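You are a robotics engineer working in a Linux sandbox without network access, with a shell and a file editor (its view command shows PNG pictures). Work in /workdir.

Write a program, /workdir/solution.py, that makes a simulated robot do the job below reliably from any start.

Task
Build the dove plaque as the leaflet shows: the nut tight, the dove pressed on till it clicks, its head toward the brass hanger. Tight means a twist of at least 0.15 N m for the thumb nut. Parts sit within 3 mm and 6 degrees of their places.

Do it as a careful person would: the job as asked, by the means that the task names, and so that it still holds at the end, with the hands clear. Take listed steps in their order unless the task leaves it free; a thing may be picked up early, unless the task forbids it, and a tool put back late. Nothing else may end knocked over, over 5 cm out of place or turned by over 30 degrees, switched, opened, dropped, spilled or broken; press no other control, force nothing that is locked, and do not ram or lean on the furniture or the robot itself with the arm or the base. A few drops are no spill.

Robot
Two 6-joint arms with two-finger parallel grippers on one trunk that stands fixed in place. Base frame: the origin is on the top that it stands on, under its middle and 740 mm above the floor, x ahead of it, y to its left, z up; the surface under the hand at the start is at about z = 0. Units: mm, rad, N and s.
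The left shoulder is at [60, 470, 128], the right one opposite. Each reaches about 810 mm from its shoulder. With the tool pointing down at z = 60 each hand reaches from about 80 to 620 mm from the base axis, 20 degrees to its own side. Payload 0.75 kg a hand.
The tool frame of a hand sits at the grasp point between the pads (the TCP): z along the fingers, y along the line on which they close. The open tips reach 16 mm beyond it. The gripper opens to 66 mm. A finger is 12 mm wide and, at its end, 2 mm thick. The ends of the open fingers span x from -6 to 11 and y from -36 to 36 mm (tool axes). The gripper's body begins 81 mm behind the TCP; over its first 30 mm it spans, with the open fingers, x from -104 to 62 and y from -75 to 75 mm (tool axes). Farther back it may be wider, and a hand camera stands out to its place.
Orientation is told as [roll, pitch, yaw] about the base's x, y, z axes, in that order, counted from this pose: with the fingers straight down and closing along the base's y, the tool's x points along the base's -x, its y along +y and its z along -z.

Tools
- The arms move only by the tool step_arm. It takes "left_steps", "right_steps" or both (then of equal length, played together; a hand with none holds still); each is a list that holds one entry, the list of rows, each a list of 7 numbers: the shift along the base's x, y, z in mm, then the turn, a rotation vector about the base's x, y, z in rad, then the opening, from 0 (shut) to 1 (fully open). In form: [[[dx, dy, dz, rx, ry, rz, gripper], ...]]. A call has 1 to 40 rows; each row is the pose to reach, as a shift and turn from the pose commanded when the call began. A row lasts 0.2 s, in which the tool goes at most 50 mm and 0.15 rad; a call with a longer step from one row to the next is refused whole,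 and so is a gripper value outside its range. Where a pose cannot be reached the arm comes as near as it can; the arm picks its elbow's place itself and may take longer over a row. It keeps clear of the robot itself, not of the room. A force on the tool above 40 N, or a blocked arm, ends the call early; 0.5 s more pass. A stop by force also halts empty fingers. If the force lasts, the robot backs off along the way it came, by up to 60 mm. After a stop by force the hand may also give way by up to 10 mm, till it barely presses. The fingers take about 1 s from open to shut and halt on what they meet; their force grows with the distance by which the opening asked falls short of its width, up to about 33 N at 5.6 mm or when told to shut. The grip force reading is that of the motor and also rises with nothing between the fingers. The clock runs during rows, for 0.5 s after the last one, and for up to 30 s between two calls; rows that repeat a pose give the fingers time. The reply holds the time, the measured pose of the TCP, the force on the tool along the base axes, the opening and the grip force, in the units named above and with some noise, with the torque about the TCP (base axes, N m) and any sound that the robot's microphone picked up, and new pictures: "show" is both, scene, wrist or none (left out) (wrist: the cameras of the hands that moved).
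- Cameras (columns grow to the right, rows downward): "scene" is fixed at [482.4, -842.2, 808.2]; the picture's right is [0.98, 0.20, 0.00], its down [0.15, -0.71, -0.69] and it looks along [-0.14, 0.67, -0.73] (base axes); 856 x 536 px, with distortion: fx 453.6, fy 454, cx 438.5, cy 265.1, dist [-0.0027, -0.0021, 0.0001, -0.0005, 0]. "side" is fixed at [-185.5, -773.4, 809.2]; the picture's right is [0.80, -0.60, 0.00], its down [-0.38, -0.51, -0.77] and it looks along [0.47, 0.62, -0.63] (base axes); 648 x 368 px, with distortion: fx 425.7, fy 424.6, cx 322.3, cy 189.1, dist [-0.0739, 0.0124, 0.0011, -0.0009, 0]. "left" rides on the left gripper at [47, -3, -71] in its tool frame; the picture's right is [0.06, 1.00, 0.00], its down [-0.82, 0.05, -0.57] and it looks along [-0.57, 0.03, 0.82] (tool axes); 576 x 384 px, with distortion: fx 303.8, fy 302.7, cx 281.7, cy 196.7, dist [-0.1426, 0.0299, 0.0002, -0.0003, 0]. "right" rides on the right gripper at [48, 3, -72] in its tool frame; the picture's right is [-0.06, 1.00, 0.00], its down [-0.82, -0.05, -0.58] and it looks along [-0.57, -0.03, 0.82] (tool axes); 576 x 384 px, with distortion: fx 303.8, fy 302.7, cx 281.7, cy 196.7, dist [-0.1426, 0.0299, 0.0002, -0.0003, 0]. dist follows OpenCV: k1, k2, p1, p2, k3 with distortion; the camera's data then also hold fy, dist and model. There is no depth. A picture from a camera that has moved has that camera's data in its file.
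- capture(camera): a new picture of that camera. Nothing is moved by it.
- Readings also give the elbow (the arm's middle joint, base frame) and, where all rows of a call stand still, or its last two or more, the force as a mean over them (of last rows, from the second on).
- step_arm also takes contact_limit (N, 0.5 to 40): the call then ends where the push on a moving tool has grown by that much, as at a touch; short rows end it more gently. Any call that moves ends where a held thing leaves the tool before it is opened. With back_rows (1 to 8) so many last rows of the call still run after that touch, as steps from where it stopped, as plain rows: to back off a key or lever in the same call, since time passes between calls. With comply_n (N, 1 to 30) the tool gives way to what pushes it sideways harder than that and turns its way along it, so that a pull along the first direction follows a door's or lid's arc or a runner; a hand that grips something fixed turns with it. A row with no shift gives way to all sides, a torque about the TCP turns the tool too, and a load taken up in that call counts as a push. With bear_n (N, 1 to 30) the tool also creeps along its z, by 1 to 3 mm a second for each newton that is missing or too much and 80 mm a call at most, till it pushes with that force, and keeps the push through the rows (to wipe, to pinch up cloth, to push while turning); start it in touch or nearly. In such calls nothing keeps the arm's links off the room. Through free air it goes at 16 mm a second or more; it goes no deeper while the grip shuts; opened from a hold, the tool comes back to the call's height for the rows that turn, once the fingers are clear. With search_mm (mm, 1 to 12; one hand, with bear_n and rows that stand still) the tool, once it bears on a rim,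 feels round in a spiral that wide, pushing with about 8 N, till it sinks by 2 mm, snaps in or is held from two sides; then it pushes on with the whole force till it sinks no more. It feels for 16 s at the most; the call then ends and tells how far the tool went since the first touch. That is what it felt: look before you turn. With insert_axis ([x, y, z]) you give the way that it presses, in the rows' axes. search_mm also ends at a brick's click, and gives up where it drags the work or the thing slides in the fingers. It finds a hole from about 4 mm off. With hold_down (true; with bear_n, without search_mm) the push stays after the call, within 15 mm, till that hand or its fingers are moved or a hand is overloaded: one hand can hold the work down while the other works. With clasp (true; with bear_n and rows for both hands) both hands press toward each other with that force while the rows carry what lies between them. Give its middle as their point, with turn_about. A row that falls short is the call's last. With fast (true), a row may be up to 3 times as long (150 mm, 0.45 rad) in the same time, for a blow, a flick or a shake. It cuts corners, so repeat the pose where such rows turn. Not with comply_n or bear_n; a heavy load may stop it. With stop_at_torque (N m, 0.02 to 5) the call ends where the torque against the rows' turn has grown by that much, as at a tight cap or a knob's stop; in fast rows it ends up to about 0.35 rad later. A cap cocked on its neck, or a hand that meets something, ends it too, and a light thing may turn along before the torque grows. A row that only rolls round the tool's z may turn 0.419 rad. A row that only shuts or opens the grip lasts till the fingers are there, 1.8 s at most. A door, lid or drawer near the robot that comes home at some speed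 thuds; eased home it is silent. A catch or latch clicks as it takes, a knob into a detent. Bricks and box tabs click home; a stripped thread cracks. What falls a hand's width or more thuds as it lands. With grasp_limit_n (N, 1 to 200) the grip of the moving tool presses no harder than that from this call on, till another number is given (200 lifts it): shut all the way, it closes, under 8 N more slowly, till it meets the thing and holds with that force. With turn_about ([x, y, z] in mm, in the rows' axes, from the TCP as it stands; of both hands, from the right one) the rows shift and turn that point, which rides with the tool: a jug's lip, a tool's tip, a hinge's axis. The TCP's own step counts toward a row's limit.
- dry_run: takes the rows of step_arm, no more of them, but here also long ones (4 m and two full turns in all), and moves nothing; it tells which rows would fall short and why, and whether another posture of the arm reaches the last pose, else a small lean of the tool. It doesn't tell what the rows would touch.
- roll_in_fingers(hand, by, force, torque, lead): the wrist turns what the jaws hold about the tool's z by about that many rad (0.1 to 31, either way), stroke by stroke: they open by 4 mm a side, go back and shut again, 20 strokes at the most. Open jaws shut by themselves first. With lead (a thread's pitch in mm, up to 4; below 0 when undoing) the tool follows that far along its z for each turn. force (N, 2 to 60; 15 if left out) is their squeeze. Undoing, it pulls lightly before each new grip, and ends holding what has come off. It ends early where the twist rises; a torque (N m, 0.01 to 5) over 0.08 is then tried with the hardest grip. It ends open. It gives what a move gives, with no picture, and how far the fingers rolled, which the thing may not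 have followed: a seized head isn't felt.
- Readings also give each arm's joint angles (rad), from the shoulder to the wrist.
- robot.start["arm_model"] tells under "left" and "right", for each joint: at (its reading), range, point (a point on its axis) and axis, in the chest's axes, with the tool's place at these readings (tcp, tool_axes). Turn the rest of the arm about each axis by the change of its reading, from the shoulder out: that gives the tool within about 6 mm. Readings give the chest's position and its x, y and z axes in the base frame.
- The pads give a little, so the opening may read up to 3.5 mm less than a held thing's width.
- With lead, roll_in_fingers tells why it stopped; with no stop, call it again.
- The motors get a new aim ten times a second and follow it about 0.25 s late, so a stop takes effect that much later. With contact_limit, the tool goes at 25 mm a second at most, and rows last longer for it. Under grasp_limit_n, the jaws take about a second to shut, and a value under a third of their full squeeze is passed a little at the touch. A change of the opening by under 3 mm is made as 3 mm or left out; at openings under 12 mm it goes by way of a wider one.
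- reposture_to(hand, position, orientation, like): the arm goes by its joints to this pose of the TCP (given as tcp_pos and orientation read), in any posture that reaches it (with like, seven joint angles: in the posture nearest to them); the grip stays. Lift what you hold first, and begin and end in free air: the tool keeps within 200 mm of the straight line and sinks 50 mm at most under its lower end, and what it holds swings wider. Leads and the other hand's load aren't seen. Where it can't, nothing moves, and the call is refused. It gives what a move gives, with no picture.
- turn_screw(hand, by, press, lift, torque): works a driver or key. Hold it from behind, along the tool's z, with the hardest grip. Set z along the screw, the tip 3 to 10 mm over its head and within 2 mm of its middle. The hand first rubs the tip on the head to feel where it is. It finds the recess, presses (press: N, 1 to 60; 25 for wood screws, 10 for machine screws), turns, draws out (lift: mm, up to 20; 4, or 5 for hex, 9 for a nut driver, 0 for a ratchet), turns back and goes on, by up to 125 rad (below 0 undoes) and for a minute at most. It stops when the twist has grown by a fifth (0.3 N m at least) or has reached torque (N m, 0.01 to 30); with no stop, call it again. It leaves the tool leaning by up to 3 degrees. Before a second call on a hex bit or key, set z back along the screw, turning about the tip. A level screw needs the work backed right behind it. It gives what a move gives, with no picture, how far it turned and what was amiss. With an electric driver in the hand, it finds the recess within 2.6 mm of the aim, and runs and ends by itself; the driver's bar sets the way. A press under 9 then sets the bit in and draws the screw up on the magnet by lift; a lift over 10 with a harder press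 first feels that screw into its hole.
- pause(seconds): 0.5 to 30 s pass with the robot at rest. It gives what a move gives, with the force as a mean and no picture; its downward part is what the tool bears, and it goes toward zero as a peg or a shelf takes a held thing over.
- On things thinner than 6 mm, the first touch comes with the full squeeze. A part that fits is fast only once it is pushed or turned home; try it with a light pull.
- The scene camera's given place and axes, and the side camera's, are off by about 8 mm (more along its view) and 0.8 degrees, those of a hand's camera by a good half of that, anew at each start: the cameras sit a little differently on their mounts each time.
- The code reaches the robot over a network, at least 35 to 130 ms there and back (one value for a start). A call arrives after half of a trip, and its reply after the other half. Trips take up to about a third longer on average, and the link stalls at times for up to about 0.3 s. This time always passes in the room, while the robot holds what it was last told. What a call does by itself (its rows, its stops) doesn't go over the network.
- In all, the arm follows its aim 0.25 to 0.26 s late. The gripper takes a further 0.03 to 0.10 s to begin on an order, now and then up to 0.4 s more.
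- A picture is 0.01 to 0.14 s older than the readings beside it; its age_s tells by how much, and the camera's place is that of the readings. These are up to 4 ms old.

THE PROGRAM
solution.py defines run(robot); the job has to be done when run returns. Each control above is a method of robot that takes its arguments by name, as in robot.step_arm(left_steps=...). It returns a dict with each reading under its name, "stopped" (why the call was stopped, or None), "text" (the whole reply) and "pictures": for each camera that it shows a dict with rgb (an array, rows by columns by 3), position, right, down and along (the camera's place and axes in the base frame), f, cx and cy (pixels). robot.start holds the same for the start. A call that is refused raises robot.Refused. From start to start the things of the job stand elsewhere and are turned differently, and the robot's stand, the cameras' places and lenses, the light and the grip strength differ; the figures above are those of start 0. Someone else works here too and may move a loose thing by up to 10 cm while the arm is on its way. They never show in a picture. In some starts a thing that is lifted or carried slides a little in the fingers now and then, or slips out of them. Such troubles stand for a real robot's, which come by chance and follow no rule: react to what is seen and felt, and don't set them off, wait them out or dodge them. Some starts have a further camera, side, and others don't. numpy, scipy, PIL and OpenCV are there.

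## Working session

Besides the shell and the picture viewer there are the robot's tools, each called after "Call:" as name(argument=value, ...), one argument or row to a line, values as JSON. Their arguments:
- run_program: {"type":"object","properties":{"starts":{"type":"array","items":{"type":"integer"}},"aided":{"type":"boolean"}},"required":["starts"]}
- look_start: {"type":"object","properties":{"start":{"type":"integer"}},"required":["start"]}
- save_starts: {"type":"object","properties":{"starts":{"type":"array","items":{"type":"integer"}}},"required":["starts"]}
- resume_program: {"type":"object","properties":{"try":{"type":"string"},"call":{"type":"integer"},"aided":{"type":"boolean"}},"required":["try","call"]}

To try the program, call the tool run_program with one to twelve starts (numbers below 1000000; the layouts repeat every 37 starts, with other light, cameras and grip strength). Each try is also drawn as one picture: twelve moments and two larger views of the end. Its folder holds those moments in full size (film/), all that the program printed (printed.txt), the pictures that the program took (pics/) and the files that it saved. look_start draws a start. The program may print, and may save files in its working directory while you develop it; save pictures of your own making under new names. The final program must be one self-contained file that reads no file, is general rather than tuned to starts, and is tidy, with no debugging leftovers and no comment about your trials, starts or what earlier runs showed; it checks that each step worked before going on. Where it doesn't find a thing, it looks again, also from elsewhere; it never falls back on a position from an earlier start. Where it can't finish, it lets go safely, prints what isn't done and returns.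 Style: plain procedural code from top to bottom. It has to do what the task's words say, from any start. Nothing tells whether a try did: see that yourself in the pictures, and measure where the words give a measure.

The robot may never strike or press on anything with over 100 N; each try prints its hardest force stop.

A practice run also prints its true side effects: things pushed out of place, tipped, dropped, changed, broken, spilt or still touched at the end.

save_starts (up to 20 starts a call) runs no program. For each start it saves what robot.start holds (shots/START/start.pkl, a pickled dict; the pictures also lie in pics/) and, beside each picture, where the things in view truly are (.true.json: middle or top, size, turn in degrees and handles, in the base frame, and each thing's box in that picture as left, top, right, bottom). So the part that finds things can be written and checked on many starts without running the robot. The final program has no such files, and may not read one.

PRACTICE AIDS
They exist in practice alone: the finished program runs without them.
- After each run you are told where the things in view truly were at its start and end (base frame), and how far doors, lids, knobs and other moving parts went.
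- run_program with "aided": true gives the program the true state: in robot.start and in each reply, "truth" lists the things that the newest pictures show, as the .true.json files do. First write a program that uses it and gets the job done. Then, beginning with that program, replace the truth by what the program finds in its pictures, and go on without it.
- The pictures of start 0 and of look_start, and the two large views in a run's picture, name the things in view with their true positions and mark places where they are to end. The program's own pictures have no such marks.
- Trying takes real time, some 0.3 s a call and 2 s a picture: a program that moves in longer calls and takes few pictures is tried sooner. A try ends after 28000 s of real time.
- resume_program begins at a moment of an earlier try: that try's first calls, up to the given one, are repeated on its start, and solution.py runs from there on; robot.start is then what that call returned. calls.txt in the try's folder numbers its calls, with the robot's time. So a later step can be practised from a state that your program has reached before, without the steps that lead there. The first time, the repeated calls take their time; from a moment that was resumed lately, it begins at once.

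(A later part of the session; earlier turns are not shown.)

View /tmp/last6029.png

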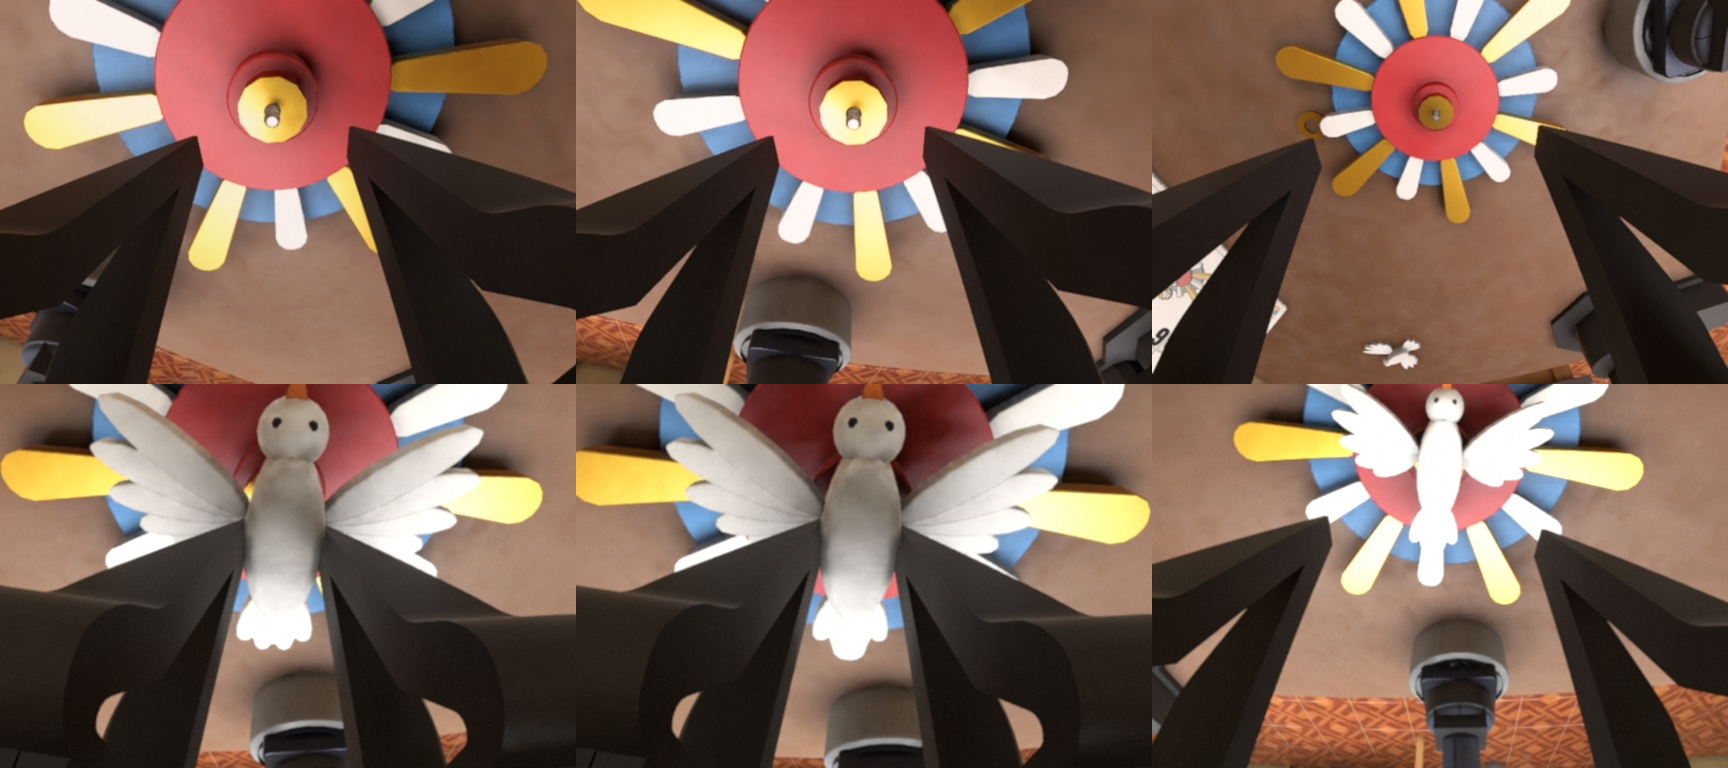

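```bash
cd /workdir && for d in runs/069_*; do echo "== $d $(cmp -s $d/solution.py solution.py && echo same)"; cut -c1-150 $d/printed.txt; done; python3 -m py_compile solution.py && echo compiles
```

```text
== runs/069_start6011 same
Trying again, because the long ray cannot be put in as it is held.
Trying again, because the long ray does not lie flat in its slot.
Trying again, because the left arm was stopped: stopped in row 40 (left hand): the held thing left the tool; the commanded pose is now the measured on
Trying again, because the fingers did not shut on the long ray.
Trying again, because the long ray does not lie flat in its slot.
The nut takes a twist of 0.27 N m.
Trying again, because the dove cannot be put on as it is held.
The dove has clicked.
The plaque is built.
== runs/069_start6013 same
Trying again, because the left arm was stopped: stopped in row 6 (left hand): the held thing left the tool; the commanded pose is now the measured one
Trying again, because the long ray does not lie flat in its slot.
Trying again, because the long ray does not lie flat in its slot.
The nut takes a twist of 0.28 N m.
The dove has clicked.
The plaque is built.
== runs/069_start6015 same
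Trying again, because the left arm was stopped: stopped in row 9 (left hand): the held thing left the tool; the commanded pose is now the measured one
Trying again, because the short ray is not in its slot.
Trying again, because the right arm was stopped: stopped in row 24 (right hand): the held thing left the tool; the commanded pose is now the measured 
The nut takes a twist of 0.29 N m.
The dove has clicked.
The plaque is built.
== runs/069_start6017 same
Trying again, because the fingers did not shut on the short ray.
Trying again, because the long ray does not lie flat in its slot.
Trying again, because the long ray does not lie flat in its slot.
Trying again, because the right arm was stopped: stopped in row 6 (right hand): the held thing left the tool; the commanded pose is now the measured o
The nut takes a twist of 0.28 N m.
The dove has clicked.
The plaque is built.
== runs/069_start6019 same
The nut takes a twist of 0.28 N m.
The dove has clicked.
The plaque is built.
== runs/069_start6021 same
Trying again, because the fingers did not shut on the short ray.
Trying again, because the short ray cannot be reached.
Trying again, because the fingers did not get down round the thing.
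The nut takes a twist of 0.27 N m.
The dove has clicked.
The plaque is built.
== runs/069_start6023 same
Trying again, because the long ray does not lie flat in its slot.
Trying again, because the short ray cannot be put in as it is held.
The nut takes a twist of 0.27 N m.
The dove has clicked.
The plaque is built.
== runs/069_start6025 same
Trying again, because the right arm was stopped: stopped in row 6 (right hand): the held thing left the tool; the commanded pose is now the measured o
Trying again, because the right arm was stopped: stopped in row 9 (right hand): the held thing left the tool; the commanded pose is now the measured o
Trying again, because the nut is missing.
The nut takes a twist of 0.28 N m.
The dove has clicked.
The plaque is built.
== runs/069_start6027 same
The nut takes a twist of 0.29 N m.
The dove has clicked.
The plaque is built.
== runs/069_start6029 same
Trying again, because the right arm was stopped: stopped in row 11 (right hand): the held thing left the tool; the commanded pose is now the measured 
The nut takes a twist of 0.28 N m.
The dove has clicked.
The plaque is built.
== runs/069_start6032 same
Trying again, because the fingers did not shut on the long ray.
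The nut takes a twist of 0.26 N m.
The dove has clicked.
The plaque is built.
== runs/069_start6034 same
Trying again, because the short ray cannot be reached.
The nut takes a twist of 0.29 N m.
The dove has clicked.
The plaque is built.
compiles
```

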